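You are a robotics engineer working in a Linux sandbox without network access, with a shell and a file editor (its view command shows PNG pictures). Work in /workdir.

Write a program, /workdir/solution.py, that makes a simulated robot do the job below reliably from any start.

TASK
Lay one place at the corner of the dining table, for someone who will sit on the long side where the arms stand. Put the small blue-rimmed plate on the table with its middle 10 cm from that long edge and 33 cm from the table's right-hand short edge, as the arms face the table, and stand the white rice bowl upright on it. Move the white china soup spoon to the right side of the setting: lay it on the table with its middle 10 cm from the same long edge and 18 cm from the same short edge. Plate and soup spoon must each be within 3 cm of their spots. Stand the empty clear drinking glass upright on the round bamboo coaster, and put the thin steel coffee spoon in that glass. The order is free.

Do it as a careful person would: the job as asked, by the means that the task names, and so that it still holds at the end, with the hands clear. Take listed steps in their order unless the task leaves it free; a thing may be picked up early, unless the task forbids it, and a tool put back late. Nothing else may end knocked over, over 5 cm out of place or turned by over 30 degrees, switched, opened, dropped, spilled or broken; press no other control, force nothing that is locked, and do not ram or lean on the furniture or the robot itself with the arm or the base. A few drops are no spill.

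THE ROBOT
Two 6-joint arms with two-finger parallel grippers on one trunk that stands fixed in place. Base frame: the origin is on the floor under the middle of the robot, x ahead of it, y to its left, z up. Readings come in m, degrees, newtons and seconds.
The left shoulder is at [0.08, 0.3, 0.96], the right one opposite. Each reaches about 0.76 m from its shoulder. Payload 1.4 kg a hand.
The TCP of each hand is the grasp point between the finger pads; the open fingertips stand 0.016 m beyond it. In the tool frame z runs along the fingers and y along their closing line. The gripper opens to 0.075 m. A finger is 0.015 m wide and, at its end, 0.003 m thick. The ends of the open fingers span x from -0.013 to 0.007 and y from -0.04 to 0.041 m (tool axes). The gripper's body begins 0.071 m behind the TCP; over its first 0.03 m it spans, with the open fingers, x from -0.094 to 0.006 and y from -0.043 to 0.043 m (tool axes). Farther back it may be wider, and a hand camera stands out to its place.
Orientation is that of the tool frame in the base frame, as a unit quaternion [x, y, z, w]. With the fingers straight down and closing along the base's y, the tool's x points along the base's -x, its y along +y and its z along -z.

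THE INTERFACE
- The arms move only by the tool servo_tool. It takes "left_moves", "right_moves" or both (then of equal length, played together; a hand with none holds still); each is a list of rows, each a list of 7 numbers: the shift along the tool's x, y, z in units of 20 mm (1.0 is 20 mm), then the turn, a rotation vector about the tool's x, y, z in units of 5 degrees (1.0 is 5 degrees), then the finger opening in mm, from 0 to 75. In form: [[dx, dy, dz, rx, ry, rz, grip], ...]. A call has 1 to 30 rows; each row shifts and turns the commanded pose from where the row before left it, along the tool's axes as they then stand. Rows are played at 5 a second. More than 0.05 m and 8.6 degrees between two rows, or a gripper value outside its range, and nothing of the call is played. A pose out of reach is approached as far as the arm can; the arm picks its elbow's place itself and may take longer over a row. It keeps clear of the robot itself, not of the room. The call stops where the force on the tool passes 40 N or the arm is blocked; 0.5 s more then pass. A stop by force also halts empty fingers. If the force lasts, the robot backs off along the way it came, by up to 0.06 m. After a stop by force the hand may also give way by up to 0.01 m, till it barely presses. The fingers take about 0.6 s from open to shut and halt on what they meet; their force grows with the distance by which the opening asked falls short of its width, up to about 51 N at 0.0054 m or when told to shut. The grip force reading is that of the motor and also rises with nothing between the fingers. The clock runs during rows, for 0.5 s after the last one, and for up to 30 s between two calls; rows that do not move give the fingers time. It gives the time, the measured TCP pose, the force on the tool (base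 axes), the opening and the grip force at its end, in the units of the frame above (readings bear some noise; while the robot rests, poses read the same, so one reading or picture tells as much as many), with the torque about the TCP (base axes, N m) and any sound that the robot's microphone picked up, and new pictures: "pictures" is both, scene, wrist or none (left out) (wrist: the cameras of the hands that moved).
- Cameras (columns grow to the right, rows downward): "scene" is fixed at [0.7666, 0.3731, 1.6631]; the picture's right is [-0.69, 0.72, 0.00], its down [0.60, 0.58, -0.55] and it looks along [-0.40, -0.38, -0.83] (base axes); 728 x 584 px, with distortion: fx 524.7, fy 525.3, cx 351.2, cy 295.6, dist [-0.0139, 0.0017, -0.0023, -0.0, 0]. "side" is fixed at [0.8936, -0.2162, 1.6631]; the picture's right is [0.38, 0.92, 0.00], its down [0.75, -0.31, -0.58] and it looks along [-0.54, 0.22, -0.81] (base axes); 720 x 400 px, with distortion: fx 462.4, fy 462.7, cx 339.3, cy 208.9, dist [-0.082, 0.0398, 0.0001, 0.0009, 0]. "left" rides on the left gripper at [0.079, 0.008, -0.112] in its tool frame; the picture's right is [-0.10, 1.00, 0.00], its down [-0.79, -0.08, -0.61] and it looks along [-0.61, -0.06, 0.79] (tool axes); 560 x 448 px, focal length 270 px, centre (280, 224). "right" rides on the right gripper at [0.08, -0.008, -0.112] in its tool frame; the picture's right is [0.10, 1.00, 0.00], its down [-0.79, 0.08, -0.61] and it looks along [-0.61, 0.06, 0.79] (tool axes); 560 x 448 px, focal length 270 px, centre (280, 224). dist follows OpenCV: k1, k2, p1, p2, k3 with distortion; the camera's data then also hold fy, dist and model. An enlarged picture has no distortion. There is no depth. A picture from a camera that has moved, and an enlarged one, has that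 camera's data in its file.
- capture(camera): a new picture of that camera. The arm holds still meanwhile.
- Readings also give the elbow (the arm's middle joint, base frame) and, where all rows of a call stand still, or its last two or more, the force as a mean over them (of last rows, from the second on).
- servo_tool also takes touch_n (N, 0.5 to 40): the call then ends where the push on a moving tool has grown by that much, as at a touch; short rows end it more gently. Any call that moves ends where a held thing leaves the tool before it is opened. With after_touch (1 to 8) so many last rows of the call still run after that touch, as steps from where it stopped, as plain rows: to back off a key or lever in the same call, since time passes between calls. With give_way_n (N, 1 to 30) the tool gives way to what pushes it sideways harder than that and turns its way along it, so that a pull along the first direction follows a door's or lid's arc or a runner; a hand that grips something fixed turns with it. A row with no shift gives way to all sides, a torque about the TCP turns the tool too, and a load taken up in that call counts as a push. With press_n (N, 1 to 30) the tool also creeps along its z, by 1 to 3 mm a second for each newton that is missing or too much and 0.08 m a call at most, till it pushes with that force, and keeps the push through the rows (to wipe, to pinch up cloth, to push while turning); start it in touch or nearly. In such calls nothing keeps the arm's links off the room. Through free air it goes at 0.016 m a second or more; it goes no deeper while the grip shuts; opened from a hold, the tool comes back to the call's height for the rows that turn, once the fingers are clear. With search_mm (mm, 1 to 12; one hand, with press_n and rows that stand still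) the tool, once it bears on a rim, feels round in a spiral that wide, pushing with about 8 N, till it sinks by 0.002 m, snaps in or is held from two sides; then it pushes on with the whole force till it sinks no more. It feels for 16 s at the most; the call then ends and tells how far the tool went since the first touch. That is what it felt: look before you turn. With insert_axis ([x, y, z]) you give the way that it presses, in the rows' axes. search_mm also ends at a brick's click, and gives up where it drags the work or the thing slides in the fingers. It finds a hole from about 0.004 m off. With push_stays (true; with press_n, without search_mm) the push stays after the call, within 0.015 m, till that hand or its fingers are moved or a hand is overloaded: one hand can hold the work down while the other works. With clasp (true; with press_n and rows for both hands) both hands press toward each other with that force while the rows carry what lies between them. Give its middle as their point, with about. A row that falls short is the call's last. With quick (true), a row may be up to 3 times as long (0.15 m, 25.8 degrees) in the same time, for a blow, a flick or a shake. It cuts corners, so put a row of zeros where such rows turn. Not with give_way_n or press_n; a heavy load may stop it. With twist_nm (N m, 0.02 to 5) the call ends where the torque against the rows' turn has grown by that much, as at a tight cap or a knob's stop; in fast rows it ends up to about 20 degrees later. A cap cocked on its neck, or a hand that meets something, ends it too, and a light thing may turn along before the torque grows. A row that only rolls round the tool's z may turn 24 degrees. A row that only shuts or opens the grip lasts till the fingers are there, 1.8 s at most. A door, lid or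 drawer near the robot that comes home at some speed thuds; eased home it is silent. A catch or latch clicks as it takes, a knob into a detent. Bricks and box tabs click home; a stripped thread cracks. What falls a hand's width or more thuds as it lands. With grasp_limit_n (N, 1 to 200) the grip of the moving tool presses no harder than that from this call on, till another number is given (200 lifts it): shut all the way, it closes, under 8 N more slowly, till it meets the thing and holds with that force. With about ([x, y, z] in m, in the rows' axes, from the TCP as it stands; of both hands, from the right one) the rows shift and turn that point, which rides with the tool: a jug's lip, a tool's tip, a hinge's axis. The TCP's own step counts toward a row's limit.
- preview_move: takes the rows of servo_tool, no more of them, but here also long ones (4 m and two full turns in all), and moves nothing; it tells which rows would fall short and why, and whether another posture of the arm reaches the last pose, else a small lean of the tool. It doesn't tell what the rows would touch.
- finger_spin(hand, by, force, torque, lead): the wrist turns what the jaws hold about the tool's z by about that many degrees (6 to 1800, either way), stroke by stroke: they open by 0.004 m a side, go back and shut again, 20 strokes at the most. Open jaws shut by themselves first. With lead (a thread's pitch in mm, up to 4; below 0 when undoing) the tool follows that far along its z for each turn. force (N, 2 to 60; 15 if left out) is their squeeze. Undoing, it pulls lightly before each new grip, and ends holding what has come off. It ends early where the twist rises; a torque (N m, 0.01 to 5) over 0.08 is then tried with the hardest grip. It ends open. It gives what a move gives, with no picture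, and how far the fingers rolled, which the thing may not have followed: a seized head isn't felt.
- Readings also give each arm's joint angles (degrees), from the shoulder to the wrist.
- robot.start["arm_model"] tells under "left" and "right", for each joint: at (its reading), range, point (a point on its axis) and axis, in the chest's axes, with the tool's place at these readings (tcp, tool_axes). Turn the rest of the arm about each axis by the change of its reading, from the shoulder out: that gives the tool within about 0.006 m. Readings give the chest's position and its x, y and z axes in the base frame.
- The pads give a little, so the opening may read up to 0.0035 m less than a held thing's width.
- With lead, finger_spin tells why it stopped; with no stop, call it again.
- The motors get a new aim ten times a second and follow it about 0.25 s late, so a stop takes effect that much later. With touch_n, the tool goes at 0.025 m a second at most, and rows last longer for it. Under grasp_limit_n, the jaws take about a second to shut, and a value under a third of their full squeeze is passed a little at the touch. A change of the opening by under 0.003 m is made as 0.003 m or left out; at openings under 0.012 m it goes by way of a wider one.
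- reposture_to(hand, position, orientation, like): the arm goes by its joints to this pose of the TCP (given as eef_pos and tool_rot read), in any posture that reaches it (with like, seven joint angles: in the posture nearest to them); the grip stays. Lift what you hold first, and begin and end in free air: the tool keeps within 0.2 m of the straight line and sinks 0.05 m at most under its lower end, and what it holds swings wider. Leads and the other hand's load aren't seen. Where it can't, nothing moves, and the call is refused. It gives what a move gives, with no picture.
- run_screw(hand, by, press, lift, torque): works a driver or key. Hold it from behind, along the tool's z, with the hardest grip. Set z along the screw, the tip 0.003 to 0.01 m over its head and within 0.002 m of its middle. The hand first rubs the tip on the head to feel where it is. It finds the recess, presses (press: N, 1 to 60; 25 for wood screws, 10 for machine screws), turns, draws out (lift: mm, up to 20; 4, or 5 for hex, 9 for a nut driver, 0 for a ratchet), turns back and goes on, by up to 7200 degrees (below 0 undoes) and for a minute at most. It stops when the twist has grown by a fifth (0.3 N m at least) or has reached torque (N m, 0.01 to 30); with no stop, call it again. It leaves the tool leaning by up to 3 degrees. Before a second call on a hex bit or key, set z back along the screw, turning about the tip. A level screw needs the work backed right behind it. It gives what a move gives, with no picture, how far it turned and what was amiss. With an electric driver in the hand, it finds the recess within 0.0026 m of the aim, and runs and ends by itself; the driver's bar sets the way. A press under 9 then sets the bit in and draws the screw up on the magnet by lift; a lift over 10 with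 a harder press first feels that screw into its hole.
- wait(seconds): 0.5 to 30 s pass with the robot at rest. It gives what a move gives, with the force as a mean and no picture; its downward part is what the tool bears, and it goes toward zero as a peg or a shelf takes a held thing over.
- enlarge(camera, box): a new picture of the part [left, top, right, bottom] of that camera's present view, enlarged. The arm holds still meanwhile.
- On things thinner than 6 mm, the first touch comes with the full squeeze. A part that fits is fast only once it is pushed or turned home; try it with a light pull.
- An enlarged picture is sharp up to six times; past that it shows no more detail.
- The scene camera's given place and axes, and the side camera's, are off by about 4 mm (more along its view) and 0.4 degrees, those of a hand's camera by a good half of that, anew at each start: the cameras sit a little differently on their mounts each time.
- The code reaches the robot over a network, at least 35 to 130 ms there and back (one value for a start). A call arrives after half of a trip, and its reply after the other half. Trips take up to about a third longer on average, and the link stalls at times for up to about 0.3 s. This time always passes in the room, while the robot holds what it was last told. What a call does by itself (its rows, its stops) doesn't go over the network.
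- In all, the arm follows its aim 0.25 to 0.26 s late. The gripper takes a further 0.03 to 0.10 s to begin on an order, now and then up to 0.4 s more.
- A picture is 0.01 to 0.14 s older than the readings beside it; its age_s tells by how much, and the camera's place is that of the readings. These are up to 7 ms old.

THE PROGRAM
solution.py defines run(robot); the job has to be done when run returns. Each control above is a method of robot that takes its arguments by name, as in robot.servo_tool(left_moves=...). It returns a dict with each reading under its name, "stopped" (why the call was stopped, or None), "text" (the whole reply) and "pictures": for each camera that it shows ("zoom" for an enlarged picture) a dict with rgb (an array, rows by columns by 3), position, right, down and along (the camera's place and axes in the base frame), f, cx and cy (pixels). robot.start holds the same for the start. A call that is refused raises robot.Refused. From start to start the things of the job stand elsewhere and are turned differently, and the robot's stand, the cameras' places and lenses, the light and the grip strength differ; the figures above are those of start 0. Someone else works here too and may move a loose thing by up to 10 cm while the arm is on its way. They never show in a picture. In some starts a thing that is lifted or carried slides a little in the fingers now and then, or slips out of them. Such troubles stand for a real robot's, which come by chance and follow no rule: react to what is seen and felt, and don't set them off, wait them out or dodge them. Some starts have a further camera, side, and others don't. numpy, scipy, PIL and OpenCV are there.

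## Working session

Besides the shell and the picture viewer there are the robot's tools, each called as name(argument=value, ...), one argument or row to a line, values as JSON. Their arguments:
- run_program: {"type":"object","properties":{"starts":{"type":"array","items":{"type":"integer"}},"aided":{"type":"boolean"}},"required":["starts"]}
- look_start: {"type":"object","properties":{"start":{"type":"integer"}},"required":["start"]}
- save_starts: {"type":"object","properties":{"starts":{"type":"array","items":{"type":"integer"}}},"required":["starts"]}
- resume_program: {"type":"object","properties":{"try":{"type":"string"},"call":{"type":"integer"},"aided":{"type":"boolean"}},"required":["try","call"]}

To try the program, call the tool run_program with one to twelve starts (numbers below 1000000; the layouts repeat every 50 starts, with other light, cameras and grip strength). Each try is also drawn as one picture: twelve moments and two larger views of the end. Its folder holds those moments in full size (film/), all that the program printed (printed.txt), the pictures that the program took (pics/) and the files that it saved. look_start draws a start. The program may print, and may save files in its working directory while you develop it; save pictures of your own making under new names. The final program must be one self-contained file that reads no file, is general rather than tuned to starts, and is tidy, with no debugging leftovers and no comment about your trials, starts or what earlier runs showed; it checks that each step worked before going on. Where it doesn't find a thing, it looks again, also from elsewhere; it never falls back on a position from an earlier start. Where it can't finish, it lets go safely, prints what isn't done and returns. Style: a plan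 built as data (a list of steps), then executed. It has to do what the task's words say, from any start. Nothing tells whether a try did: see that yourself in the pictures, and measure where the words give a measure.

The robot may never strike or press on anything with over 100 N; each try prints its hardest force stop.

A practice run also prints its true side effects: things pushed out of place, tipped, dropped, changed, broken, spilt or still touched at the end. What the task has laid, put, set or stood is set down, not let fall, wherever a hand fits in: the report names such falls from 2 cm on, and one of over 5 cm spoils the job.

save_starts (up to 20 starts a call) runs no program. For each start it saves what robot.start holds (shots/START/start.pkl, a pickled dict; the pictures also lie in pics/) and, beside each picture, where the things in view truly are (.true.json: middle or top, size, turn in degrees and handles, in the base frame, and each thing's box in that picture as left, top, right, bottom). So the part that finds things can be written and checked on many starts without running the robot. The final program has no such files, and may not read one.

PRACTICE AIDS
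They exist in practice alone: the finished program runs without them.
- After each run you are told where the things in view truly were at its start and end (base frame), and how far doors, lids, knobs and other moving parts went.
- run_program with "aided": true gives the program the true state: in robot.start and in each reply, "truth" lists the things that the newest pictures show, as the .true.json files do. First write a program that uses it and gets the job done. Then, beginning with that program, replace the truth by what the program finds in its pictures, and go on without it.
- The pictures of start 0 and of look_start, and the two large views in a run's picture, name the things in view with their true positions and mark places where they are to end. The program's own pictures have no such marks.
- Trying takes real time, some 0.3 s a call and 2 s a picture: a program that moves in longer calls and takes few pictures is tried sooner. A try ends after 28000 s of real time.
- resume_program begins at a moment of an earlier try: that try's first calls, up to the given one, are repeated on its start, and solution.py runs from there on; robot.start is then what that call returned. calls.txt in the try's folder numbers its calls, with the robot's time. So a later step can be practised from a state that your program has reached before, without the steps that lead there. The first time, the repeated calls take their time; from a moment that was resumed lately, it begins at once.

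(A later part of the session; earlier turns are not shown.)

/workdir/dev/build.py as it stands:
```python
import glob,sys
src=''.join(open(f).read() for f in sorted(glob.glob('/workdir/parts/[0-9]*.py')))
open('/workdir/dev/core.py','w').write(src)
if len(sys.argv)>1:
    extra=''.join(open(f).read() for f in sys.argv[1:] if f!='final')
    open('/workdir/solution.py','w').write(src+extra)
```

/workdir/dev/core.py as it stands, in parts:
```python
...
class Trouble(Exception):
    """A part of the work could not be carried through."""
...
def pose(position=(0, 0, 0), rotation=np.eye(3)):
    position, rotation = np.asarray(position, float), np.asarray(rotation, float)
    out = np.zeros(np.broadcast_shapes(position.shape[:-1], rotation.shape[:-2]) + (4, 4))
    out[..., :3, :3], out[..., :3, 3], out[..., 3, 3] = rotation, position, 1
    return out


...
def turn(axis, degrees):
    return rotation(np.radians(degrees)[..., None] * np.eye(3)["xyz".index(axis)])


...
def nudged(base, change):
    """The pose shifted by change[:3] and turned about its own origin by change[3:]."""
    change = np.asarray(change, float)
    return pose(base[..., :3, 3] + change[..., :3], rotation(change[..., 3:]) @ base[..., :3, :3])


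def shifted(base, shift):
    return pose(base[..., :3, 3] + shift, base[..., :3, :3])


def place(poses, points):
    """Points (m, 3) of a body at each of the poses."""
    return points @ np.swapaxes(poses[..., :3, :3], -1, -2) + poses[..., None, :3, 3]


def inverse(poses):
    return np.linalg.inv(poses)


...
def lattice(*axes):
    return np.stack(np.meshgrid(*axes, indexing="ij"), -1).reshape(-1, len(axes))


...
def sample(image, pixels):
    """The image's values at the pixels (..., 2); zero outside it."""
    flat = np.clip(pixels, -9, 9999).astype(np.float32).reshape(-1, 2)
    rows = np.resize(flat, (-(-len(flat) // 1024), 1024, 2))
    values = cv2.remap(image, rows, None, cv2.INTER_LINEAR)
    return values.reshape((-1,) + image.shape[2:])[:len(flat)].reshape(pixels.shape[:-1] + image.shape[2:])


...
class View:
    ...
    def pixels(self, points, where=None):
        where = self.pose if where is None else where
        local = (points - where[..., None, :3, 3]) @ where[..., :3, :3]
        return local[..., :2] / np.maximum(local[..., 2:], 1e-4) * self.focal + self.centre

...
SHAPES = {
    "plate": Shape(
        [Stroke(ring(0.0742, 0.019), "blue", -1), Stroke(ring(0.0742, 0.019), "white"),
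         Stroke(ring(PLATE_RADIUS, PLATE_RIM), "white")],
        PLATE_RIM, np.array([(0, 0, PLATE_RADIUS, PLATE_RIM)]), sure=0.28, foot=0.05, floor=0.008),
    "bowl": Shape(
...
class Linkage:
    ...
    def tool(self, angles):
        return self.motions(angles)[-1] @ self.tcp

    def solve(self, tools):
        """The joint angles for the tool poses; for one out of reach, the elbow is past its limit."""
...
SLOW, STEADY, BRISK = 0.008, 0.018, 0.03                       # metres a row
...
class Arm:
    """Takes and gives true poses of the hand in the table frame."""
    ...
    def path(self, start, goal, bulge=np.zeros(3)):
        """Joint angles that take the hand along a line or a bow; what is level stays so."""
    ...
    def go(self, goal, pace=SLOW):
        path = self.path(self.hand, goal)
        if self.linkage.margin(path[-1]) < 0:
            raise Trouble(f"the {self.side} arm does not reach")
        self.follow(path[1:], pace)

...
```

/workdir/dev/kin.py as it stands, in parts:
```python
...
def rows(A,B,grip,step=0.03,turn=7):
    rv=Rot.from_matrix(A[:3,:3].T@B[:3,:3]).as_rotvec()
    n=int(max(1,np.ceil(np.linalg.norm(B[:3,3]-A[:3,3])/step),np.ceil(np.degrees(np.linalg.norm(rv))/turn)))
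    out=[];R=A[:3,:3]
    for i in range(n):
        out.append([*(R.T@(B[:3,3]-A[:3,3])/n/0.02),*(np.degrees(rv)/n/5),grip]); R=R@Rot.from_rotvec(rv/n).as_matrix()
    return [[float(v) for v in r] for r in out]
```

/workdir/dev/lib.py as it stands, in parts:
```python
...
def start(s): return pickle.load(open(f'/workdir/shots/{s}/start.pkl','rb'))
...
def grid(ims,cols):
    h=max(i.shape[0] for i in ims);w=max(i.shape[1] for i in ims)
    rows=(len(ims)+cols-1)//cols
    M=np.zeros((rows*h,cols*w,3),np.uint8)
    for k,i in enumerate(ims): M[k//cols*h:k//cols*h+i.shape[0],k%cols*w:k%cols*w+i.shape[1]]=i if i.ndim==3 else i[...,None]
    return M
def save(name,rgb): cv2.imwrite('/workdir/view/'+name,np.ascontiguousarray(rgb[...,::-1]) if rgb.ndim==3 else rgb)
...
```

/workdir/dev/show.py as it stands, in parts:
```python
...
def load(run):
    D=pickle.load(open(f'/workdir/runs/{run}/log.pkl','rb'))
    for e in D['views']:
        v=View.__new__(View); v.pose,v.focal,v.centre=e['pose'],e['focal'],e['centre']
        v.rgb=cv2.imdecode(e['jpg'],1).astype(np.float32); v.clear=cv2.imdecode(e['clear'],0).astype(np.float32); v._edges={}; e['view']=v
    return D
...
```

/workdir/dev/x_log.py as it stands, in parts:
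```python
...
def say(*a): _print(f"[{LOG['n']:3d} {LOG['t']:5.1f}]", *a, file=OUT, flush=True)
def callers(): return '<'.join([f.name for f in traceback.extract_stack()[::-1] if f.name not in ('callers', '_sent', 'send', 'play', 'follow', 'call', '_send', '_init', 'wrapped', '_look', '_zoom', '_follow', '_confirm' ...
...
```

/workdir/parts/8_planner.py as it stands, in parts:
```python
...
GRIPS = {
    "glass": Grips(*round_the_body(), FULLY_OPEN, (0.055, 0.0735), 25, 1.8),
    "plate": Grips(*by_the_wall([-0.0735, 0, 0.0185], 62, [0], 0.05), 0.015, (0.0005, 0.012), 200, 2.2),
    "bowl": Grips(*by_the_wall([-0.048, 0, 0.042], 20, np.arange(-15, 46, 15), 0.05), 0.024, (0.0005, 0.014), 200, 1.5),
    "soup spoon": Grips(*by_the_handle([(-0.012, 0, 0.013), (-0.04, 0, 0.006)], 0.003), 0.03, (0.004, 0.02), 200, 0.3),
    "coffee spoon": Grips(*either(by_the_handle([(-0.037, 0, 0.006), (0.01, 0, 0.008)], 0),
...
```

```bash
cd /workdir && grep "PLAN\|grip 0 \|firm coffee\|SLIDE\|MOVED\|PRINT\|leaning" runs/024_start12001/log.txt | sed 's/   */ /g' | cut -c1-130 | head -30
```

```text
[ 14 119.3] PLAN coffee spoon right cost 3.6 RELAY q [ 40.1 65.2 48.9 61.6 102. 75.2] -> [ 37.2 49.7 79.1 40.1 88.3 -24.9]
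[ 23 141.8] r grip 0 w 4.0 N 57.9 at [ 93.7 408.1 15.9]
[ 28 145.2] firm coffee spoon [2.4 0.2 0.3] -> [2.3 0.2 0.2] best 0.94
[ 32 149.4] firm coffee spoon [1.4 0.9 0. ] -> [1.5 0.9 0. ] best 1.02
[ 36 153.5] firm coffee spoon [0.9 0.4 0.1] -> [1. 0.3 0.1] best 1.32
[ 47 168.5] PLAN coffee spoon left cost 0.3 direct q [26.3 63.4 54.9 63.1 90.4 84.5] -> [ 30.2 45.3 95.1 -39.8 90.5 -0.8]
[ 59 183.4] l grip 0 w 6.6 N 57.9 at [122. 425.1 15.6]
[ 63 185.6] firm coffee spoon [0.1 0.4 1. ] -> [-0. 0.3 0.9] best 1.37
[ 67 188.9] firm coffee spoon [-0.2 1.8 0.3] -> [-0.4 1.5 0.4] best 0.95
[ 71 193.4] firm coffee spoon [ 1.3 -0.1 -0.2] -> [ 0.6 0. -0.5] best 1.00
[ 75 196.4] firm coffee spoon [0.4 0.1 0.2] -> [0.4 0.1 0.2] best 1.20
[ 97 229.7] leaning 0.46 heading 169 tilt 54 true@97 [255. 356. 75.] yaw 154.0 tilt 118 foot 7
[ 97 229.7] PLAN soup spoon right cost 0.6 direct q [ 46.1 62.2 55. 42.4 74.9 -43.2] -> [ 15.1 29. 118. 6.3 90.9 -4.8]
[107 244.9] r grip 0 w 10.6 N 58.0 at [ 73.3 478.6 21.4]
[134 269.5] PLAN plate left cost 0.9 direct q [ 7.5 47.1 139.7 -67.2 86.3 86.7] -> [ 33.2 47.3 136.6 -64.4 82.4 84.9]
[143 280.6] l grip 0 w 4.0 N 57.9 at [133.4 568. 19.1]
[169 307.8] PLAN bowl right cost 1.5 direct q [ 3. 43.3 89.3 27.9 83.3 62.1] -> [ 26.7 27.9 113.7 16.9 88.8 79. ]
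[178 318.1] r grip 0 w 3.6 N 57.7 at [179. 160.9 44. ]
[195 329.2] TRUESLIDE bowl go<follow_slide<follow_slide [-0.8 1.5 -2.8] w 3.0 true@195 [ 99. 333. 67.] yaw -3.0 tilt 1 foot 37
[195 329.2] SLIDE bowl [-7.1 -0.9 4.2] -> [-0.8 1.5 -2.8] best 1.30
[211 346.2] PRINT The place is laid.
```

```bash
cd /workdir && for r in 020_start39 021_start4009 021_start6014 021_start12001; do echo $r; grep "grip 0 \|TRUESLIDE\|STOPPED" runs/$r/log.txt | grep -B1 "TRUESLIDE\|STOPPED" | grep -v follow_slide | sed 's/   */ /g' | cut -c1-140; done
```

```text
020_start39
[ 23 35.0] r grip 0 w 66.2 N 23.8 at [123.1 35.4 40.3]
[ 24 37.7] TRUESLIDE glass go<take<take [11.9 1. 14.1] w 68.2 true@24 [136. 36. 50.] yaw 111.0 tilt 2 foot 6
[ 30 44.1] TRUESLIDE glass carry<put<run [27.5 -0.5 23. ] w 70.8 true@30 [166. 297. 44.] yaw 138.0 tilt 3 foot -1
--
[101 147.1] r grip 0 w 6.0 N 51.8 at [ 13.7 339.5 14.4]
[105 151.6] STOPPED stopped in row 8 (right hand): the held thing left the tool; the commanded pose is now the measured one
021_start4009
[ 26 40.0] l grip 0 w 68.1 N 22.7 at [ 30.2 118.6 42.3]
[ 31 46.2] TRUESLIDE glass carry<put<run [16. -5.3 15.3] w 69.5 true@31 [134. 228. 45.] yaw -108.0 tilt 4 foot -1
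[ 63 81.5] r grip 0 w 6.0 N 59.6 at [115.4 290.9 17.9]
[ 64 84.2] STOPPED stopped in row 8 (right hand): the held thing left the tool; the commanded pose is now the measured one
021_start6014
[ 26 36.6] r grip 0 w 69.0 N 21.5 at [101.3 51.6 42. ]
[ 35 45.0] TRUESLIDE glass carry<put<run [27.9 0.9 7.2] w 70.5 true@35 [148. 302. 48.] yaw 0.0 tilt 12 foot -3
--
[218 259.8] l grip 0 w 2.7 N 54.0 at [139. 560. 18.]
[227 267.8] TRUESLIDE plate carry<put<run [-3.2 -0.4 7.9] w 2.4 true@227 [110. 327. 35.] yaw -29.0 tilt 3 foot 18
021_start12001
[ 26 37.2] r grip 0 w 67.3 N 20.7 at [215.5 52.3 40.6]
[ 31 42.8] TRUESLIDE glass carry<put<run [11.9 -0.6 14.5] w 68.6 true@31 [129. 135. 52.] yaw 52.0 tilt 1 foot 9
[ 69 84.3] r grip 0 w 5.9 N 58.6 at [133.7 312.9 15.2]
[ 75 90.2] STOPPED stopped in row 7 (right hand): the held thing left the tool; the commanded pose is now the measured one
```

```bash
cd /workdir && cat > dev/x_drop.py <<'E'


# ---- development only: the hand loses its load at a random row of a carry
FAULT = {}
_send0 = Arm.send
def _send(a, rows, **k):
    n = a.load and a.load.weight and a.load.name
    if not n or not FAULT.get(n) or 'carry' not in callers() or 'follow_slide' in callers(): return _send0(a, rows, **k)
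    if FAULT[n][0] > len(rows): FAULT[n][0] -= len(rows); return _send0(a, rows, **k)
    part = rows[:FAULT[n].pop(0)].copy(); T = a.linkage.tool(a.aim)
    for r in part: T = T @ nudged(pose(), np.r_[r[:3] * .02, np.radians(r[3:6] * 5)])
    wide = min(75, GRIPS[n].opening * 1000 + 5); part[-2:, 6] = wide
    _send0(a, np.vstack([part, [[0] * 6 + [wide]] * 3])); a.aim = a.linkage.solve(T); a.opening = wide / 1000
    say('PRINT injected', n, 'at', (a.hand @ inverse(a.load.hand))[:3, 3] * 1e3)
    if SHAPES[n].round:
        g = GRIPS[n]; a.load.weight = 0; a.go(shifted(a.hand, (a.hand @ inverse(a.load.hand))[:3, :3] @ g.exits[a.load.grip]), BRISK)
    a.load.weight = 0
    raise Trouble('injected drop')
Arm.send = _send
_run4 = run
def run(robot):
    rng = np.random.default_rng(int(robot.start['pictures']['scene']['rgb'].sum()))
    FAULT.update(FAULTS(rng)); _run4(robot)
FAULTS = lambda rng: {'coffee spoon': [int(rng.integers(5, 45)), int(rng.integers(5, 30))], 'soup spoon': [int(rng.integers(3, 22))]}
E
python dev/build.py dev/x_log.py dev/x_drop.py; grep -n "carry<put" runs/021_start2003/log.txt | cut -c1-100 | head -20
```

```text
35:[ 32  46.4] l carry<put<run at [143.9 245.6  67.3] miss [-0.2  0.6 -1.1] [-0.2 -0.4 -0.1] w 69.0 
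38:[ 36  49.7] l carry<put<run at [230.2 363.7  77.3] miss [0.5 0.4 4.4] [-0.3 -0.6 -0.1] w 69.0 F [
77:[ 68  90.6] l carry<put<run at [ 92.2 331.8  67.3] miss [-1.2 -0.5 -2.1] [ 0.1  0.3 -0.2] w 5.9 F
80:[ 72  94.3] l carry<put<run at [143.2 374.7 141.5] miss [ 1.3 -0.4  0.3] [-0.   0.3 -0.2] w 5.9 F
83:[ 76  98.2] l carry<put<run at [202.4 383.8 207.9] miss [ 0.3 -0.6 -0.2] [ 0.4  0.6 -0.2] w 5.9 F
86:[ 80 100.7] l carry<put<run at [242.7 356.5 236.4] miss [ 0.7 -1.2  1. ] [ 0.2  0.2 -0.3] w 5.9 F
132:[120 153.8] r carry<put<run at [ 55.1 433.6  40.8] miss [-1.  -1.6 -0.6] [-0.  -0.3 -0.1] w 10.9
135:[124 157.6] r carry<put<run at [ 74.7 261.3  43.7] miss [-0.3  0.4  0.9] [ 0.1 -0.1  0.3] w 10.9
138:[128 160.3] r carry<put<run at [ 83.8 179.3  42.6] miss [-0.8 -1.4 -0.3] [-0.1  0.1  0.1] w 10.9
170:[156 190.6] l carry<put<run at [ 64.2 484.7  48.7] miss [-0.3  0.4  3.6] [-0.1 -0.7 -0.3] w 2.7 
173:[160 193.8] l carry<put<run at [ 48.4 382.3  46.2] miss [0.2 0.5 2.9] [-0.2 -0.4  0. ] w 2.7 F [
207:[190 226.6] r carry<put<run at [181.9 131.8  80.1] miss [-0.2 -1.2 -0.5] [-0.   0.1  0.3] w 6.2 
210:[194 229.4] r carry<put<run at [121.1 220.4  81.8] miss [0.5 0.7 1.3] [0.2 0.1 0. ] w 6.2 F [9.1
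213:[198 232.0] r carry<put<run at [ 65.5 297.3  82.2] miss [ 0.5 -0.8  1.8] [-0.1 -0.2  0. ] w 6.2 
216:[202 233.7] r carry<put<run at [ 65.  297.4  76.6] miss [ 0.1 -0.4  1.7] [ 0.1 -0.1  0.1] w 6.2 
```

run_program(
  starts=[1002,1004,1006,1008,1010,1012],
  aided=true,
)

```text
start 1002: the program ran to its end; ended at 202 s after 152 calls; force stops 0; side effects: soup spoon broken; picture: runs/025_start1002/film.png
truly, at the start (base frame, m): small plate middle [0.566, 0.271, 0.771], turned -179.0 degrees; dining table top [0.495, 0.67, 0.76], turned 0.0 degrees; child rice bowl middle [0.567, -0.181, 0.788], turned 14.0 degrees; china spoon middle [0.38, 0.186, 0.769], turned 90.0 degrees; juice glass middle [0.417, -0.239, 0.803], turned 106.0 degrees; bamboo coaster middle [0.6, 0.03, 0.763], turned 0.0 degrees; coffee spoon middle [0.466, -0.016, 0.765], turned 149.0 degrees; mangosteen middle [0.71, -0.24, 0.782], turned 0.0 degrees; filled dough ball middle [0.715, 0.22, 0.78], turned 0.0 degrees; guava middle [0.71, -0.13, 0.793], turned 0.0 degrees; stone mortar middle [0.75, 0.38, 0.796], turned 0.0 degrees; tea cup middle [0.685, 0.08, 0.783], turned 0.0 degrees; tea cup middle [0.685, 0.01, 0.783], turned 80.0 degrees; tea cup middle [0.753, 0.08, 0.783], turned 40.0 degrees
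truly, at the end (base frame, m): small plate middle [0.566, 0.271, 0.771], turned -179.0 degrees; dining table top [0.495, 0.67, 0.76], turned 0.0 degrees; child rice bowl middle [0.564, -0.116, 0.788], turned 26.0 degrees; china spoon middle [206.345, 10.547, -59.994], turned 123.0 degrees; juice glass middle [0.599, 0.029, 0.809], turned 136.0 degrees; bamboo coaster middle [0.6, 0.03, 0.763], turned 0.0 degrees; coffee spoon middle [0.556, 0.078, 0.763], turned -111.0 degrees
truly, parts that move: scale needle turns from 0 (shut) to 360 (open) degrees: 0.2 at the start, 0.2 to 0.2 on the way, 0.2 at the end; scale pan slides from -2 (shut) to 22 (open) mm: 0 at the start, 0 to 0 on the way, 0 at the end; table gas stove knob turns from 0 (shut) to 150 (open) degrees: 0 at the start, 0 to 0 on the way, 0 at the end; gas lock lever turns from 0 (shut) to 90 (open) degrees: 90 at the start, 90 to 90 on the way, 90 at the end
[84] the bowl has been moved
[89] injected drop
[121] injected drop
[152] Not done: put the coffee spoon in the glass
Not done: lay the soup spoon 10 cm and 18 cm from the edges
Not done: lay the plate 10 cm and 33 cm from the edges
Not done: stand the bowl on the plate

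start 1004: the program ran to its end; ended at 495 s after 397 calls; force stops 0; side effects: none; picture: runs/025_start1004/film.png
truly, at the start (base frame, m): small plate middle [0.57, 0.17, 0.771], turned 0.0 degrees; child rice bowl middle [0.582, -0.2, 0.788], turned 0.0 degrees; china spoon middle [0.501, 0.014, 0.769], turned 90.0 degrees; juice glass middle [0.586, -0.327, 0.803], turned 145.0 degrees; bamboo coaster middle [0.6, -0.02, 0.763], turned 0.0 degrees; coffee spoon middle [0.434, -0.188, 0.765], turned -94.0 degrees; mangosteen middle [0.71, -0.29, 0.782], turned 0.0 degrees; guava middle [0.71, -0.18, 0.793], turned 0.0 degrees; filled dough ball middle [0.715, 0.17, 0.78], turned 0.0 degrees; stone mortar middle [0.75, 0.33, 0.796], turned 0.0 degrees; tea cup middle [0.685, -0.04, 0.783], turned 80.0 degrees; tea cup middle [0.685, 0.03, 0.783], turned 0.0 degrees; gas lock lever middle [0.766, 0.534, 0.853], turned to 90.0 degrees (shut 0.0, open 90.0)
truly, at the end (base frame, m): small plate middle [0.46, -0.049, 0.771], turned -29.0 degrees; child rice bowl middle [0.467, -0.044, 0.796], turned 11.0 degrees; china spoon middle [0.458, -0.2, 0.769], turned 18.0 degrees; juice glass middle [0.599, -0.019, 0.809], turned 144.0 degrees; bamboo coaster middle [0.6, -0.02, 0.763], turned 0.0 degrees; coffee spoon middle [0.616, -0.011, 0.834], turned -153.0 degrees
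truly, parts that move: gas lock lever turns from 0 (shut) to 90 (open) degrees: 90 at the start, 90 to 90 on the way, 90 at the end; scale needle turns from 0 (shut) to 360 (open) degrees: 0.2 at the start, 0.2 to 0.2 on the way, 0.2 at the end; scale pan slides from -2 (shut) to 22 (open) mm: 0 at the start, 0 to 0 on the way, 0 at the end; table gas stove knob turns from 0 (shut) to 150 (open) degrees: 0 at the start, 0 to 0 on the way, 0 at the end
[22] the glass is no longer in its place
[100] injected drop
[141] the fingers have not closed on the soup spoon as they should
[181] injected drop
[267] injected drop
[397] The place is laid.

start 1006: the program ran to its end; ended at 500 s after 383 calls; force stops 0; side effects: none; picture: runs/025_start1006/film.png
truly, at the start (base frame, m): small plate middle [0.57, 0.22, 0.771], turned 0.0 degrees; dining table top [0.495, 0.67, 0.76], turned 0.0 degrees; child rice bowl middle [0.582, -0.174, 0.788], turned -66.0 degrees; china spoon middle [0.399, 0.166, 0.769], turned 90.0 degrees; juice glass middle [0.413, -0.256, 0.803], turned -106.0 degrees; bamboo coaster middle [0.6, 0.03, 0.763], turned 0.0 degrees; coffee spoon middle [0.407, -0.012, 0.765], turned -125.0 degrees; mangosteen middle [0.71, -0.24, 0.782], turned 0.0 degrees; filled dough ball middle [0.715, 0.22, 0.78], turned 0.0 degrees; guava middle [0.71, -0.13, 0.793], turned 0.0 degrees; stone mortar middle [0.75, 0.38, 0.796], turned 0.0 degrees; tea cup middle [0.685, 0.08, 0.783], turned 0.0 degrees; tea cup middle [0.685, 0.01, 0.783], turned 80.0 degrees; tea cup middle [0.753, 0.08, 0.783], turned 40.0 degrees
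truly, at the end (base frame, m): small plate middle [0.461, 0.003, 0.771], turned -35.0 degrees; dining table top [0.495, 0.67, 0.76], turned 0.0 degrees; child rice bowl middle [0.459, 0.005, 0.796], turned -41.0 degrees; china spoon middle [0.458, -0.148, 0.769], turned 0.0 degrees; juice glass middle [0.598, 0.031, 0.809], turned -75.0 degrees; bamboo coaster middle [0.6, 0.03, 0.763], turned 0.0 degrees; coffee spoon middle [0.612, 0.023, 0.833], turned 157.0 degrees
truly, parts that move: scale needle turns from 0 (shut) to 360 (open) degrees: 0.2 at the start, 0.2 to 0.2 on the way, 0.2 at the end; scale pan slides from -2 (shut) to 22 (open) mm: 0 at the start, 0 to 0 on the way, 0 at the end
[76] injected drop
[133] the coffee spoon is no longer in its place
[154] injected drop
[183] the coffee spoon is no longer in its place
[258] injected drop
[383] The place is laid.

start 1008: the program ran to its end; ended at 447 s after 372 calls; force stops 0; side effects: none; picture: runs/025_start1008/film.png
truly, at the start (base frame, m): small plate middle [0.57, 0.17, 0.771], turned 0.0 degrees; dining table top [0.495, 0.62, 0.76], turned 0.0 degrees; child rice bowl middle [0.594, -0.274, 0.788], turned -8.0 degrees; china spoon middle [0.44, 0.002, 0.769], turned 90.0 degrees; juice glass middle [0.429, -0.256, 0.803], turned 147.0 degrees; bamboo coaster middle [0.6, -0.02, 0.763], turned 0.0 degrees; coffee spoon middle [0.426, -0.168, 0.765], turned -173.0 degrees; mangosteen middle [0.71, -0.29, 0.782], turned 0.0 degrees; guava middle [0.71, -0.18, 0.793], turned 0.0 degrees; filled dough ball middle [0.715, 0.17, 0.78], turned 0.0 degrees; stone mortar middle [0.75, 0.33, 0.796], turned 0.0 degrees; tea cup middle [0.685, -0.04, 0.783], turned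 80.0 degrees; tea cup middle [0.685, 0.03, 0.783], turned 0.0 degrees; table gas stove knob middle [0.735, 0.548, 0.808], turned to 0.0 degrees (shut 0.0, open 150.0); gas lock lever middle [0.766, 0.534, 0.853], turned to 90.0 degrees (shut 0.0, open 90.0)
truly, at the end (base frame, m): small plate middle [0.456, -0.049, 0.771], turned -25.0 degrees; dining table top [0.495, 0.62, 0.76], turned 0.0 degrees; child rice bowl middle [0.458, -0.046, 0.796], turned 28.0 degrees; china spoon middle [0.459, -0.199, 0.769], turned 0.0 degrees; juice glass middle [0.599, -0.019, 0.809], turned 165.0 degrees; bamboo coaster middle [0.6, -0.02, 0.763], turned 0.0 degrees; coffee spoon middle [0.614, -0.009, 0.834], turned -148.0 degrees
truly, parts that move: table gas stove knob turns from 0 (shut) to 150 (open) degrees: 0 at the start, 0 to 0 on the way, 0 at the end; gas lock lever turns from 0 (shut) to 90 (open) degrees: 90 at the start, 90 to 90 on the way, 90 at the end; scale needle turns from 0 (shut) to 360 (open) degrees: 0.2 at the start, 0.2 to 0.2 on the way, 0.2 at the end; scale pan slides from -2 (shut) to 22 (open) mm: 0 at the start, 0 to 0 on the way, 0 at the end
[22] the glass is no longer in its place
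[92] injected drop
[130] injected drop
[245] injected drop
[372] The place is laid.

start 1010: the program ran to its end; ended at 450 s after 354 calls; force stops 0; side effects: none; picture: runs/025_start1010/film.png
truly, at the start (base frame, m): small plate middle [0.648, 0.251, 0.771], turned -90.0 degrees; dining table top [0.545, 0.72, 0.76], turned 0.0 degrees; child rice bowl middle [0.632, -0.1, 0.788], turned 0.0 degrees; china spoon middle [0.456, 0.175, 0.769], turned 90.0 degrees; juice glass middle [0.51, -0.177, 0.803], turned -156.0 degrees; bamboo coaster middle [0.65, 0.08, 0.763], turned 0.0 degrees; coffee spoon middle [0.48, -0.055, 0.765], turned 2.0 degrees; filled dough ball middle [0.765, 0.27, 0.78], turned 0.0 degrees; mangosteen middle [0.76, -0.19, 0.782], turned 0.0 degrees; tea cup middle [0.735, 0.13, 0.783], turned 0.0 degrees; tea cup middle [0.735, 0.06, 0.783], turned 80.0 degrees; guava middle [0.76, -0.08, 0.793], turned 0.0 degrees; stone mortar middle [0.8, 0.43, 0.796], turned 0.0 degrees
truly, at the end (base frame, m): small plate middle [0.508, 0.049, 0.771], turned -97.0 degrees; dining table top [0.545, 0.72, 0.76], turned 0.0 degrees; child rice bowl middle [0.508, 0.053, 0.796], turned 23.0 degrees; china spoon middle [0.508, -0.098, 0.769], turned 18.0 degrees; juice glass middle [0.649, 0.077, 0.809], turned -132.0 degrees; bamboo coaster middle [0.65, 0.08, 0.763], turned 0.0 degrees; coffee spoon middle [0.668, 0.075, 0.835], turned 160.0 degrees
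truly, parts that move: scale needle turns from 0 (shut) to 360 (open) degrees: 0.2 at the start, 0.2 to 0.2 on the way, 0.2 at the end; scale pan slides from -2 (shut) to 22 (open) mm: 0 at the start, 0 to 0 on the way, 0 at the end
[76] injected drop
[109] injected drop
[201] injected drop
[225] the soup spoon is no longer in its place
[354] The place is laid.

start 1012: the program ran to its end; ended at 467 s after 361 calls; force stops 0; side effects: none; picture: runs/025_start1012/film.png
truly, at the start (base frame, m): small plate middle [0.57, 0.27, 0.771], turned 0.0 degrees; dining table top [0.495, 0.72, 0.76], turned 0.0 degrees; child rice bowl middle [0.565, -0.135, 0.788], turned 1.0 degrees; china spoon middle [0.497, 0.097, 0.769], turned 90.0 degrees; juice glass middle [0.423, -0.159, 0.803], turned 171.0 degrees; bamboo coaster middle [0.6, 0.08, 0.763], turned 0.0 degrees; coffee spoon middle [0.401, 0.013, 0.765], turned -127.0 degrees; filled dough ball middle [0.715, 0.27, 0.78], turned 0.0 degrees; mangosteen middle [0.71, -0.19, 0.782], turned 0.0 degrees; tea cup middle [0.685, 0.13, 0.783], turned 0.0 degrees; tea cup middle [0.685, 0.06, 0.783], turned 80.0 degrees; stone mortar middle [0.75, 0.43, 0.796], turned 0.0 degrees; guava middle [0.71, -0.08, 0.793], turned 0.0 degrees; tea cup middle [0.753, 0.13, 0.783], turned 40.0 degrees; tea cup middle [0.753, 0.06, 0.783], turned 120.0 degrees
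truly, at the end (base frame, m): small plate middle [0.46, 0.052, 0.771], turned -34.0 degrees; dining table top [0.495, 0.72, 0.76], turned 0.0 degrees; child rice bowl middle [0.466, 0.057, 0.796], turned 27.0 degrees; china spoon middle [0.46, -0.098, 0.769], turned 19.0 degrees; juice glass middle [0.598, 0.08, 0.809], turned -154.0 degrees; bamboo coaster middle [0.6, 0.08, 0.763], turned 0.0 degrees; coffee spoon middle [0.611, 0.094, 0.835], turned -140.0 degrees
truly, parts that move: scale needle turns from 0 (shut) to 360 (open) degrees: 0.2 at the start, 0.2 to 0.2 on the way, 0.2 at the end; table gas stove knob turns from 0 (shut) to 150 (open) degrees: 0 at the start, 0 to 0 on the way, 0 at the end; gas lock lever turns from 0 (shut) to 90 (open) degrees: 90 at the start, 90 to 90 on the way, 90 at the end; scale pan slides from -2 (shut) to 22 (open) mm: 0 at the start, 0 to 0 on the way, 0 at the end
[75] injected drop
[112] injected drop
[157] injected drop
[361] The place is laid.
```

```bash
cd /workdir && grep -v " look \|confirm survey\|confirm notice\|look_from_above" runs/025_start1002/log.txt | sed -n '/\[ *7[0-9] /,$p' | sed 's/   */ /g; s/ miss .* w / w /' | cut -c1-170 | head -70; grep -h "injected [cs]" runs/025_*/log.txt
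```

```text
[ 70 87.9] firm coffee spoon [-1. 0.1 0.3] -> [-0.8 0.2 0.6] best 1.16
[ 71 91.0] r carry<put<run at [137.4 352.4 85.1] w 5.8 F [6.3, 3.8, 0.1]
[ 74 91.0] firm coffee spoon [ 0. -1.4 0.8] -> [ 0.1 -1.1 0.5] best 1.01
[ 75 95.0] r carry<put<run at [190.4 384.7 186.2] w 5.8 F [3.1, 2.5, -2.9]
[ 78 95.0] firm coffee spoon [1.5 1.9 0.1] -> [ 0.8 1.8 -0.3] best 0.67
[ 79 97.8] r carry<put<run at [241.7 356.5 234.9] w 5.8 F [-2.0, -1.3, 2.2]
[ 82 97.8] firm coffee spoon [0.1 1.4 0.6] -> [0.1 1.4 0.6] best 1.34
[ 84 97.8] find bowl [204.3 213.7 0. ] 0 [0.94, 0.94] true@84 [204. 214. 28.] yaw 26.0 tilt 0 foot 0
[ 84 97.8] PRINT the bowl has been moved
[ 85 101.7] r carry<put<put_aside at [178.1 330.5 206.4] w 5.8 F [4.9, 2.0, 0.5]
[ 88 101.7] firm coffee spoon [ 0.1 0.4 -0.5] -> [ 1.1 0.5 -0.3] best 0.94
[ 89 103.7] TRUESLIDE coffee spoon carry<put<put_aside [118.1 82.6 116.2] w 30.8 true@89 [196. 408. 3.] yaw -111.0 tilt 177 foot -6
[ 89 103.7] PRINT injected coffee spoon at [171.2 321.7 160.8]
[ 89 103.7] PRINT injected drop
[ 91 105.8] r grip 0.026 w 25.8 N 0.1 at [168.6 328. 198.1]
[ 92 108.0] r go<let_go<free_hand at [134.1 308.5 218.5] w 25.8 F [4.0, 2.3, -1.3]
[ 93 111.9] r travel<park<free_hand at [-50.4 -67.9 257.8] w 74.8 F [0.0, 1.0, -0.9]
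[107 128.7] find coffee spoon None true@107 [196. 408. 3.] yaw -111.0 tilt 177 foot -6
[107 128.7] find coffee spoon [195.2 408. 9.1] -112 [0.89, 0.89, 0.75, 0.73, 0.49, 0.36] true@107 [196. 408. 3.] yaw -111.0 tilt 177 foot -6
[107 128.7] PLAN coffee spoon None
[107 128.7] PLAN soup spoon right cost 0.7 direct q [ 52.8 66.7 47.3 43.8 72.1 -30.3] -> [ 23. 33.9 109. 16.4 102.7 42. ]
[108 140.2] r grip 0.03 w 30.4 N 0.0 at [-50.6 -66.6 256.8]
[109 145.4] r travel<take<take at [ 21. 501.8 64.6] w 30.4 F [-8.0, -11.6, -0.9]
[112 145.4] confirm take<take<run soup spoon OK [ 20. 515.2 0. ] 90 [[0.77, 0.94], [0.91, 1.0], [0.86, 1.0]] true@112 [ 20. 516. 9.] yaw 90.0 tilt 0 foot 0
[113 147.5] r go<take<take at [ 20.9 499.1 47. ] w 30.4 F [1.5, 2.4, 2.3]
[114 147.5] confirm take<take<run soup spoon OK [ 20.3 514.7 0. ] 91 [[0.75, 0.83]] true@114 [ 20. 516. 9.] yaw 90.0 tilt 0 foot 0
[115 149.4] r go<take<take at [ 18.9 500.3 21.2] w 30.4 F [-0.1, -2.0, 1.5]
[116 150.6] r grip 0 w 11.2 N 52.7 at [ 18.4 500.2 20.6]
[117 152.8] r go<take<take at [ 19.6 498.6 41.8] w 11.2 F [-3.4, -3.6, -1.7]
[120 152.8] firm soup spoon [-0.8 0.5 1.6] -> [-0.8 0.5 1.7] best 1.22
[121 155.6] TRUESLIDE soup spoon carry<put<run [ -35787.5 -195586.8 81810.5] w 35.2 true@121 [205985. 10877. -60754.] yaw 123.0 tilt 45 foot -60776
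[121 155.6] PRINT injected soup spoon at [ 12.1 460.3 20.2]
[121 155.6] PRINT injected drop
[123 158.1] r grip 0.03 w 30.2 N 0.0 at [ 6.8 444.7 38.2]
[124 160.4] r go<let_go<free_hand at [ 6.6 444.7 80.5] w 30.2 F [-3.7, -4.2, -2.6]
[125 162.0] r go<park<free_hand at [ 6.3 444.6 124.8] w 30.2 F [-3.2, -3.8, -2.4]
[126 166.8] r travel<park<free_hand at [-51.4 -69.2 255.2] w 74.8 F [-2.4, 2.2, -2.4]
[140 183.4] find soup spoon None true@140 [205985. 10877. -60754.] yaw 123.0 tilt 45 foot -60776
[152 202.0] find soup spoon None true@152 [205985. 10877. -60754.] yaw 123.0 tilt 45 foot -60776
[152 202.0] PLAN coffee spoon None
[152 202.0] PLAN plate None
[152 202.0] PRINT Not done: put the coffee spoon in the glass
Not done: lay the soup spoon 10 cm and 18 cm from the edges
Not done: lay the plate 10 cm and 33 cm from the edges
Not done: stand the bowl on the plate
[ 89 103.7] PRINT injected coffee spoon at [171.2 321.7 160.8]
[121 155.6] PRINT injected soup spoon at [ 12.1 460.3  20.2]
[100 118.1] PRINT injected coffee spoon at [132.1 366.  132.6]
[181 242.5] PRINT injected coffee spoon at [ 93.  294.7  46.3]
[267 353.4] PRINT injected soup spoon at [111.5 302.2  22.6]
[ 76 101.8] PRINT injected coffee spoon at [ 72.6 354.2  76.3]
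[154 213.6] PRINT injected coffee spoon at [ 75.4 338.3  49.7]
[258 353.4] PRINT injected soup spoon at [ 64.8 390.7  27.8]
[ 92 116.3] PRINT injected coffee spoon at [ 86.7 305.2  80. ]
[130 165.1] PRINT injected coffee spoon at [ 96.6 388.9  67.4]
[245 308.1] PRINT injected soup spoon at [ 88.6 336.4  27.6]
[ 76  95.3] PRINT injected coffee spoon at [ 85.4 228.2  25.2]
[109 146.2] PRINT injected coffee spoon at [ 81.7 292.1  53. ]
[201 268.8] PRINT injected soup spoon at [ 78.4 291.1  22.7]
[ 75  97.3] PRINT injected coffee spoon at [ 93.1 370.3  89.2]
[112 150.9] PRINT injected coffee spoon at [ 88.3 353.2  39.4]
[157 220.6] PRINT injected soup spoon at [134.2 345.4  25.2]
```

```bash
cd /workdir && python dev/show.py 025_start1002 "101,103,106,108,111,120,126,127" 3 620
```

```text
(no output)
```

```bash
cd /workdir && for r in 1004 1006 1010; do echo == $r; grep -B5 -A0 "no longer in\|not closed" runs/025_start$r/log.txt | grep -v " look " | grep -v "glass" | sed 's/   */ /g; s/ miss .* w / w /' | cut -c1-190; grep "MOVED" runs/025_start$r/log.txt | sed 's/   */ /g' | cut -c1-130; done; cat dev/t_stress.py
```

```text
== 1004
[ 18 28.2] r grip 0.075 w 75.0 N 0.0 at [-54.1 -18.5 257.4]
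[ 19 31.1] r travel<take<take at [164.3 55.4 86.2] w 75.0 F [-3.6, -0.8, 2.4]
--
[139 179.5] confirm take<take<run soup spoon OK [141.3 393.7 0. ] 90 [[0.75, 0.83]] true@139 [141. 394. 9.] yaw 90.0 tilt 0 foot 0
[140 181.9] r go<take<take at [144.3 381.3 26.5] w 29.4 F [1.5, 0.1, 2.9]
[141 183.1] MOVED coffee spoon since 140 [-6. -1. -2.] yaw -137.0 -93.0 tilt 86
[141 183.1] r grip 0 w 2.4 N 53.9 at [144.8 383.1 29.2]
[141 183.1] PRINT the fingers have not closed on the soup spoon as they should
[ 19 31.1] MOVED juice glass since 18 [43. 27. 0.] yaw 145.0 145.0 tilt 0
[141 183.1] MOVED coffee spoon since 140 [-6. -1. -2.] yaw -137.0 -93.0 tilt 86
[143 185.6] MOVED coffee spoon since 142 [ 9. 0. -6.] yaw -93.0 -89.0 tilt 177
== 1006
[129 182.9] l go<take<take at [123.1 426.8 45.2] w 25.6 F [-4.9, 1.7, 1.1]
[130 184.3] l go<settle<take at [121.8 429.2 43.7] w 25.6 F [4.6, -1.7, 0.2]
[131 184.3] confirm take<take<run coffee spoon NO [ 82.8 374.3 9.1] -126 [[0.24, 0.31]] true@131 [ 89. 371. 3.] yaw -120.0 tilt 177 foot -6
[133 184.3] confirm take<take<run coffee spoon NO [ 83.5 374. 9.1] -126 [[0.12, 1.0], [0.27, 1.0]] true@133 [ 89. 371. 3.] yaw -120.0 tilt 177 foot -6
[133 184.3] PRINT the coffee spoon is no longer in its place
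--
[179 253.7] l go<take<take at [113.6 406.7 40.6] w 26.0 F [-5.2, 1.9, 0.4]
[180 255.1] l go<settle<take at [118.1 404.9 42.2] w 26.0 F [-4.1, 1.3, -0.6]
[181 255.1] confirm take<take<run coffee spoon NO [ 75.4 354.2 9.1] -129 [[0.23, 0.31]] true@181 [ 83. 349. 3.] yaw -121.0 tilt 177 foot -6
[183 255.1] confirm take<take<run coffee spoon NO [ 77.9 350.7 9.1] -126 [[0.14, 1.0], [0.26, 1.0]] true@183 [ 83. 349. 3.] yaw -121.0 tilt 177 foot -6
[183 255.1] PRINT the coffee spoon is no longer in its place
== 1010
[222 304.2] MOVED china spoon since 221 [42. 67. 0.] yaw 56.0 57.0 tilt 0
[222 304.2] r travel<take<take at [ 62.1 314.9 67.2] w 30.0 F [-2.8, -2.0, -0.8]
[224 304.2] MOVED china spoon since 223 [3. 6. 0.] yaw 57.0 57.0 tilt 0
[225 304.2] confirm take<take<run soup spoon NO [ 67.5 330.4 0. ] 60 [[0.06, 0.9], [0.09, 1.0], [0.11, 1.0]] true@225 [115. 400. 9.] yaw 57.0 tilt 0 foot 0
[225 304.2] PRINT the soup spoon is no longer in its place
[222 304.2] MOVED china spoon since 221 [42. 67. 0.] yaw 56.0 57.0 tilt 0
[224 304.2] MOVED china spoon since 223 [3. 6. 0.] yaw 57.0 57.0 tilt 0
"""offline planner stress test on synthetic layouts with a thing moved: python dev/t_stress.py first count [any]"""
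import sys; sys.path.insert(0,'/workdir/dev')
from t_plan import *
LAY=[{n:np.r_[np.array(lib.truth(s)[t]['centre'][:2])-lib.corner(s),lib.truth(s)[t]['yaw']] for n,t in N.items()} for s in range(40)]
D0=lib.start(0)
BY=np.array([(.35,.09,.025,.04),(.35,.2,.035,.06),(.325,.34,.028,.046),(.325,.41,.028,.046),(.355,.55,.025,.04)])
def at(v): return pose([v[0],v[1],0],turn('z',v[2]))
def free(things,n,w,g):
    obs=np.vstack([BY]+[columns(m,o) for m,o in things.items() if m!=n and not on_end(o)]); own=columns(n,w)
    return (length(own[:,None,:2]-obs[None,:,:2])-own[:,None,2]-obs[None,:,2]).min()>g and (own[:,:2]-own[:,2:3]*.6).min()>0
def make(seed):
    r=np.random.default_rng(seed); c=np.array([r.choice([.31,.36,.41]),r.choice([-.38,-.33,-.28])])
    sc=Scene.__new__(Scene); sc.robot=types.SimpleNamespace(start=D0); sc.tries=Counter(); sc.things={}
    sc.arms=[Arm(sc.robot,h,pose([*-c,-TABLE_HEIGHT])) for h in('left','right')]
    for a in sc.arms:
        def follow(path,pace,a=a): a.angles=path[-1]+r.normal(0,.002,6); a.top=max(getattr(a,'top',0),a.hand_at(path)[:,2,3].max())
        a.follow=follow; a.look=lambda:None; a.errors=r.normal(0,1,18)*ERROR_SIZES*.7; a.mount=shifted(a.mount,r.normal(0,.002,3))
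    for a in sc.arms: park(sc,a)
    for L in LOOKOUTS:
        for a in sc.arms: look_from_above(sc,a,L[a.side])
    sc.things={'coaster':at([.24,.36,0])}
    for n in('plate','bowl','glass','soup spoon','coffee spoon'):
        while True:
            v=LAY[r.integers(40)][n]+np.r_[r.normal(0,.006,2),r.uniform(-180,180) if n=='coffee spoon' else 0]
            if free(sc.things,n,at(v),.008): sc.things[n]=at(v); break
    return sc,r,c
def shove(sc,r,n):
    for _ in range(200):
        d=r.uniform(.04,.1)*turn('z',r.uniform(0,360))[:,0]; w=shifted(sc.things[n],d)
        if all(free(sc.things,n,shifted(sc.things[n],d*k),.008) for k in(.5,1)): sc.things[n]=w; return f'[{n} ->{w[0,3]*1e3:.0f},{w[1,3]*1e3:.0f}] '
    return ''
def trial(seed,anything=False):
    line='';worst=0; k=0
    try:
        sc,r,c=make(seed); line=f'{c} '; when=r.integers(0,6); first=dict(sc.things)
        for k in range(14):
            m=next_move(sc)
            if m is None: break
            if k==when:
                loose=[n for n,w in sc.things.items() if w[2,3]<.001 and not on_end(w) and not any(SUPPORTS.get(o)==n and v[2,3]>.001 for o,v in sc.things.items())]
                line+=shove(sc,r,r.choice(loose) if anything else m.name); continue
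            top=sim(sc,m); worst=max(worst,m.cost); line+=f"{m.name[:3]}.{m.arm.side[0]}{m.cost:.1f}z{top*100:.0f} "
    except Trouble as e: return line+f'TROUBLE {e}',9,k
    return (line+' OPEN '+str([s.name for s in open_steps(sc)]),9,k) if open_steps(sc) else (line,worst,k)
if __name__=='__main__':
    W=[]
    for seed in range(int(sys.argv[1]),int(sys.argv[1])+int(sys.argv[2])):
        line,w,k=trial(seed,len(sys.argv)>3); W.append((w,k))
        if w>4 or k>8 or sys.argv[2]=='1': print(seed,line,flush=True)
    W=np.array(W); print('worst cost pct',np.percentile(W[:,0],[50,90,99]),'rounds',np.bincount(W[:,1].astype(int)))
```

```bash
cd /workdir && grep "coffee spoon" runs/025_start1006/log.txt | grep "find\|confirm take\|PLAN\|PRINT" | sed -n '4,26p' | sed 's/   */ /g; s/take<take<run//' | cut -c1-190; grep "coffee spoon" runs/025_start1004/log.txt | grep "find\|PRINT" | sed 's/   */ /g' | cut -c1-170;  cat > dev/rect.py <<'E'
"""python dev/rect.py RUN NAME calls: rectified crops round the true pose"""
import sys; sys.path.insert(0,'/workdir/dev')
from show import *
N={'plate':'small plate','bowl':'child rice bowl','coaster':'bamboo coaster','glass':'juice glass','soup spoon':'china spoon','coffee spoon':'coffee spoon'}
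D=load(sys.argv[1]); ims=[]; ns=list(map(int,sys.argv[3].split(',')))
for e in D['views']:
    if e['n'] in ns:
        v=e['view']; t=e['truth'][N[sys.argv[2]]]; c=np.array(t['centre'])-[*D['corner'],.76]
        P=pose([*c[:2],0],turn('z',t['yaw']))
        xs,ys=np.arange(-.04,.04,.0005),np.arange(-.1,.1,.0005)
        pts=lattice(xs,ys,[0.003])[:,[1,0,2]]
        im=sample(v.rgb,v.pixels(place(P,pts))).reshape(len(xs),len(ys),3).astype(np.uint8).copy()
        cv2.putText(im,f"{e['n']} {e['tag'][:10]}",(5,18),0,.55,(255,255,0),2); ims.append(im)
lib.save('g.png',lib.grid(ims,4))
E
python dev/rect.py 025_start1006 "coffee spoon" $(grep -n "" runs/025_start1006/log.txt | grep -o "\[ *[0-9]* *[0-9.]*\] [lr] look" | sed 's/\[ *//; s/ .*//' | awk '$1>78 && $1<95' | tr '\n' ',')94,125,127,131,133
```

```text
[ 64 87.5] confirm  coffee spoon OK [ 47.4 317.8 0. ] -125 [[0.63, 0.7]] true@64 [ 47. 318. 5.] yaw -125.0 tilt 0 foot 0
[ 76 101.8] PRINT injected coffee spoon at [ 72.6 354.2 76.3]
[ 94 128.2] find coffee spoon None true@94 [128. 375. 3.] yaw -148.0 tilt 177 foot -6
[ 94 128.2] find coffee spoon [128. 373.7 9.1] -150 [0.87, 0.84, 0.83, 0.73, 0.64, 0.56] true@94 [128. 375. 3.] yaw -148.0 tilt 177 foot -6
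[ 94 128.2] PLAN coffee spoon right cost 3.5 RELAY q [39.3 62.9 55. 49.5 92.9 8.8] -> [ 39.4 55. 70.2 43. 85.4 -19.9]
[ 99 143.6] confirm  coffee spoon OK [128.8 374.5 9.1] -149 [[0.76, 1.0], [0.66, 1.0], [0.77, 1.0]] true@99 [128. 375. 3.] yaw -148.0 tilt 177 foot -6
[101 146.1] confirm  coffee spoon OK [127.1 373.3 9.1] -149 [[0.91, 1.0]] true@101 [128. 375. 3.] yaw -148.0 tilt 177 foot -6
[123 172.7] PLAN coffee spoon left cost 0.3 direct q [20. 58. 65. 59.3 90.4 80.6] -> [ 27. 41.4 102. -42. 93.6 1.3]
[128 180.1] confirm  coffee spoon OK [ 83.5 373.8 9.1] -125 [[0.28, 0.31], [0.08, 1.0], [0.32, 1.0]] true@128 [ 89. 371. 3.] yaw -120.0 tilt 177 foot -6
[131 184.3] confirm  coffee spoon NO [ 82.8 374.3 9.1] -126 [[0.24, 0.31]] true@131 [ 89. 371. 3.] yaw -120.0 tilt 177 foot -6
[133 184.3] confirm  coffee spoon NO [ 83.5 374. 9.1] -126 [[0.12, 1.0], [0.27, 1.0]] true@133 [ 89. 371. 3.] yaw -120.0 tilt 177 foot -6
[133 184.3] PRINT the coffee spoon is no longer in its place
[140 195.3] PLAN coffee spoon left cost 0.3 direct q [18.3 59.5 63.2 60.7 85.6 78.8] -> [ 27. 40. 98.7 -32.2 93.4 1.5]
[145 202.4] confirm  coffee spoon OK [ 91. 370.2 9.1] -118 [[0.3, 0.31], [0.22, 1.0], [0.32, 1.0]] true@145 [ 89. 371. 3.] yaw -120.0 tilt 177 foot -6
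[147 204.9] confirm  coffee spoon OK [ 88.9 370.8 9.1] -120 [[0.3, 0.31]] true@147 [ 89. 371. 3.] yaw -120.0 tilt 177 foot -6
[154 213.6] PRINT injected coffee spoon at [ 75.4 338.3 49.7]
[173 241.4] find coffee spoon None true@173 [ 83. 349. 3.] yaw -121.0 tilt 177 foot -6
[173 241.4] find coffee spoon [ 82.8 348.8 9.1] -121 [0.85, 0.82, 0.79, 0.79, 0.64, 0.5] true@173 [ 83. 349. 3.] yaw -121.0 tilt 177 foot -6
[173 241.4] PLAN coffee spoon left cost 0.3 direct q [24.7 58.4 63.4 60. 95.4 83.4] -> [ 27.1 43.6 104.5 -51.6 93.7 1.1]
[178 251.2] confirm  coffee spoon OK [ 81.1 350.2 9.1] -123 [[0.28, 0.31], [0.1, 1.0], [0.39, 1.0]] true@178 [ 83. 349. 3.] yaw -121.0 tilt 177 foot -6
[181 255.1] confirm  coffee spoon NO [ 75.4 354.2 9.1] -129 [[0.23, 0.31]] true@181 [ 83. 349. 3.] yaw -121.0 tilt 177 foot -6
[183 255.1] confirm  coffee spoon NO [ 77.9 350.7 9.1] -126 [[0.14, 1.0], [0.26, 1.0]] true@183 [ 83. 349. 3.] yaw -121.0 tilt 177 foot -6
[183 255.1] PRINT the coffee spoon is no longer in its place
[ 17 23.2] find coffee spoon [ 74. 191.5 0. ] -94 [0.96, 0.94, 0.87, 0.67] true@17 [ 74. 192. 5.] yaw -94.0 tilt 0 foot 0
[100 118.1] PRINT injected coffee spoon at [132.1 366. 132.6]
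[118 143.8] find coffee spoon None true@118 [149. 383. 15.] yaw -142.0 tilt 12 foot -3
[118 143.8] find coffee spoon None true@118 [149. 383. 15.] yaw -142.0 tilt 12 foot -3
[130 164.6] find coffee spoon None true@130 [149. 383. 15.] yaw -142.0 tilt 12 foot -3
[130 164.6] find coffee spoon None true@130 [149. 383. 15.] yaw -142.0 tilt 12 foot -3
[160 210.9] find coffee spoon None true@160 [153. 382. 3.] yaw -89.0 tilt 177 foot -6
[160 210.9] find coffee spoon [153.2 380.8 9.1] -89 [0.8, 0.78, 0.72, 0.65, 0.59, 0.21] true@160 [153. 382. 3.] yaw -89.0 tilt 177 foot -6
[181 242.5] PRINT injected coffee spoon at [ 93. 294.7 46.3]
[200 270.4] find coffee spoon None true@200 [105. 312. 3.] yaw -66.0 tilt 177 foot -6
[200 270.4] find coffee spoon [105.5 311.3 9.1] -66 [0.84, 0.84, 0.83, 0.78, 0.75, 0.5] true@200 [105. 312. 3.] yaw -66.0 tilt 177 foot -6
[252 334.1] find coffee spoon None true@252 [256. 369. 74.] yaw -153.0 tilt 125 foot 8
```

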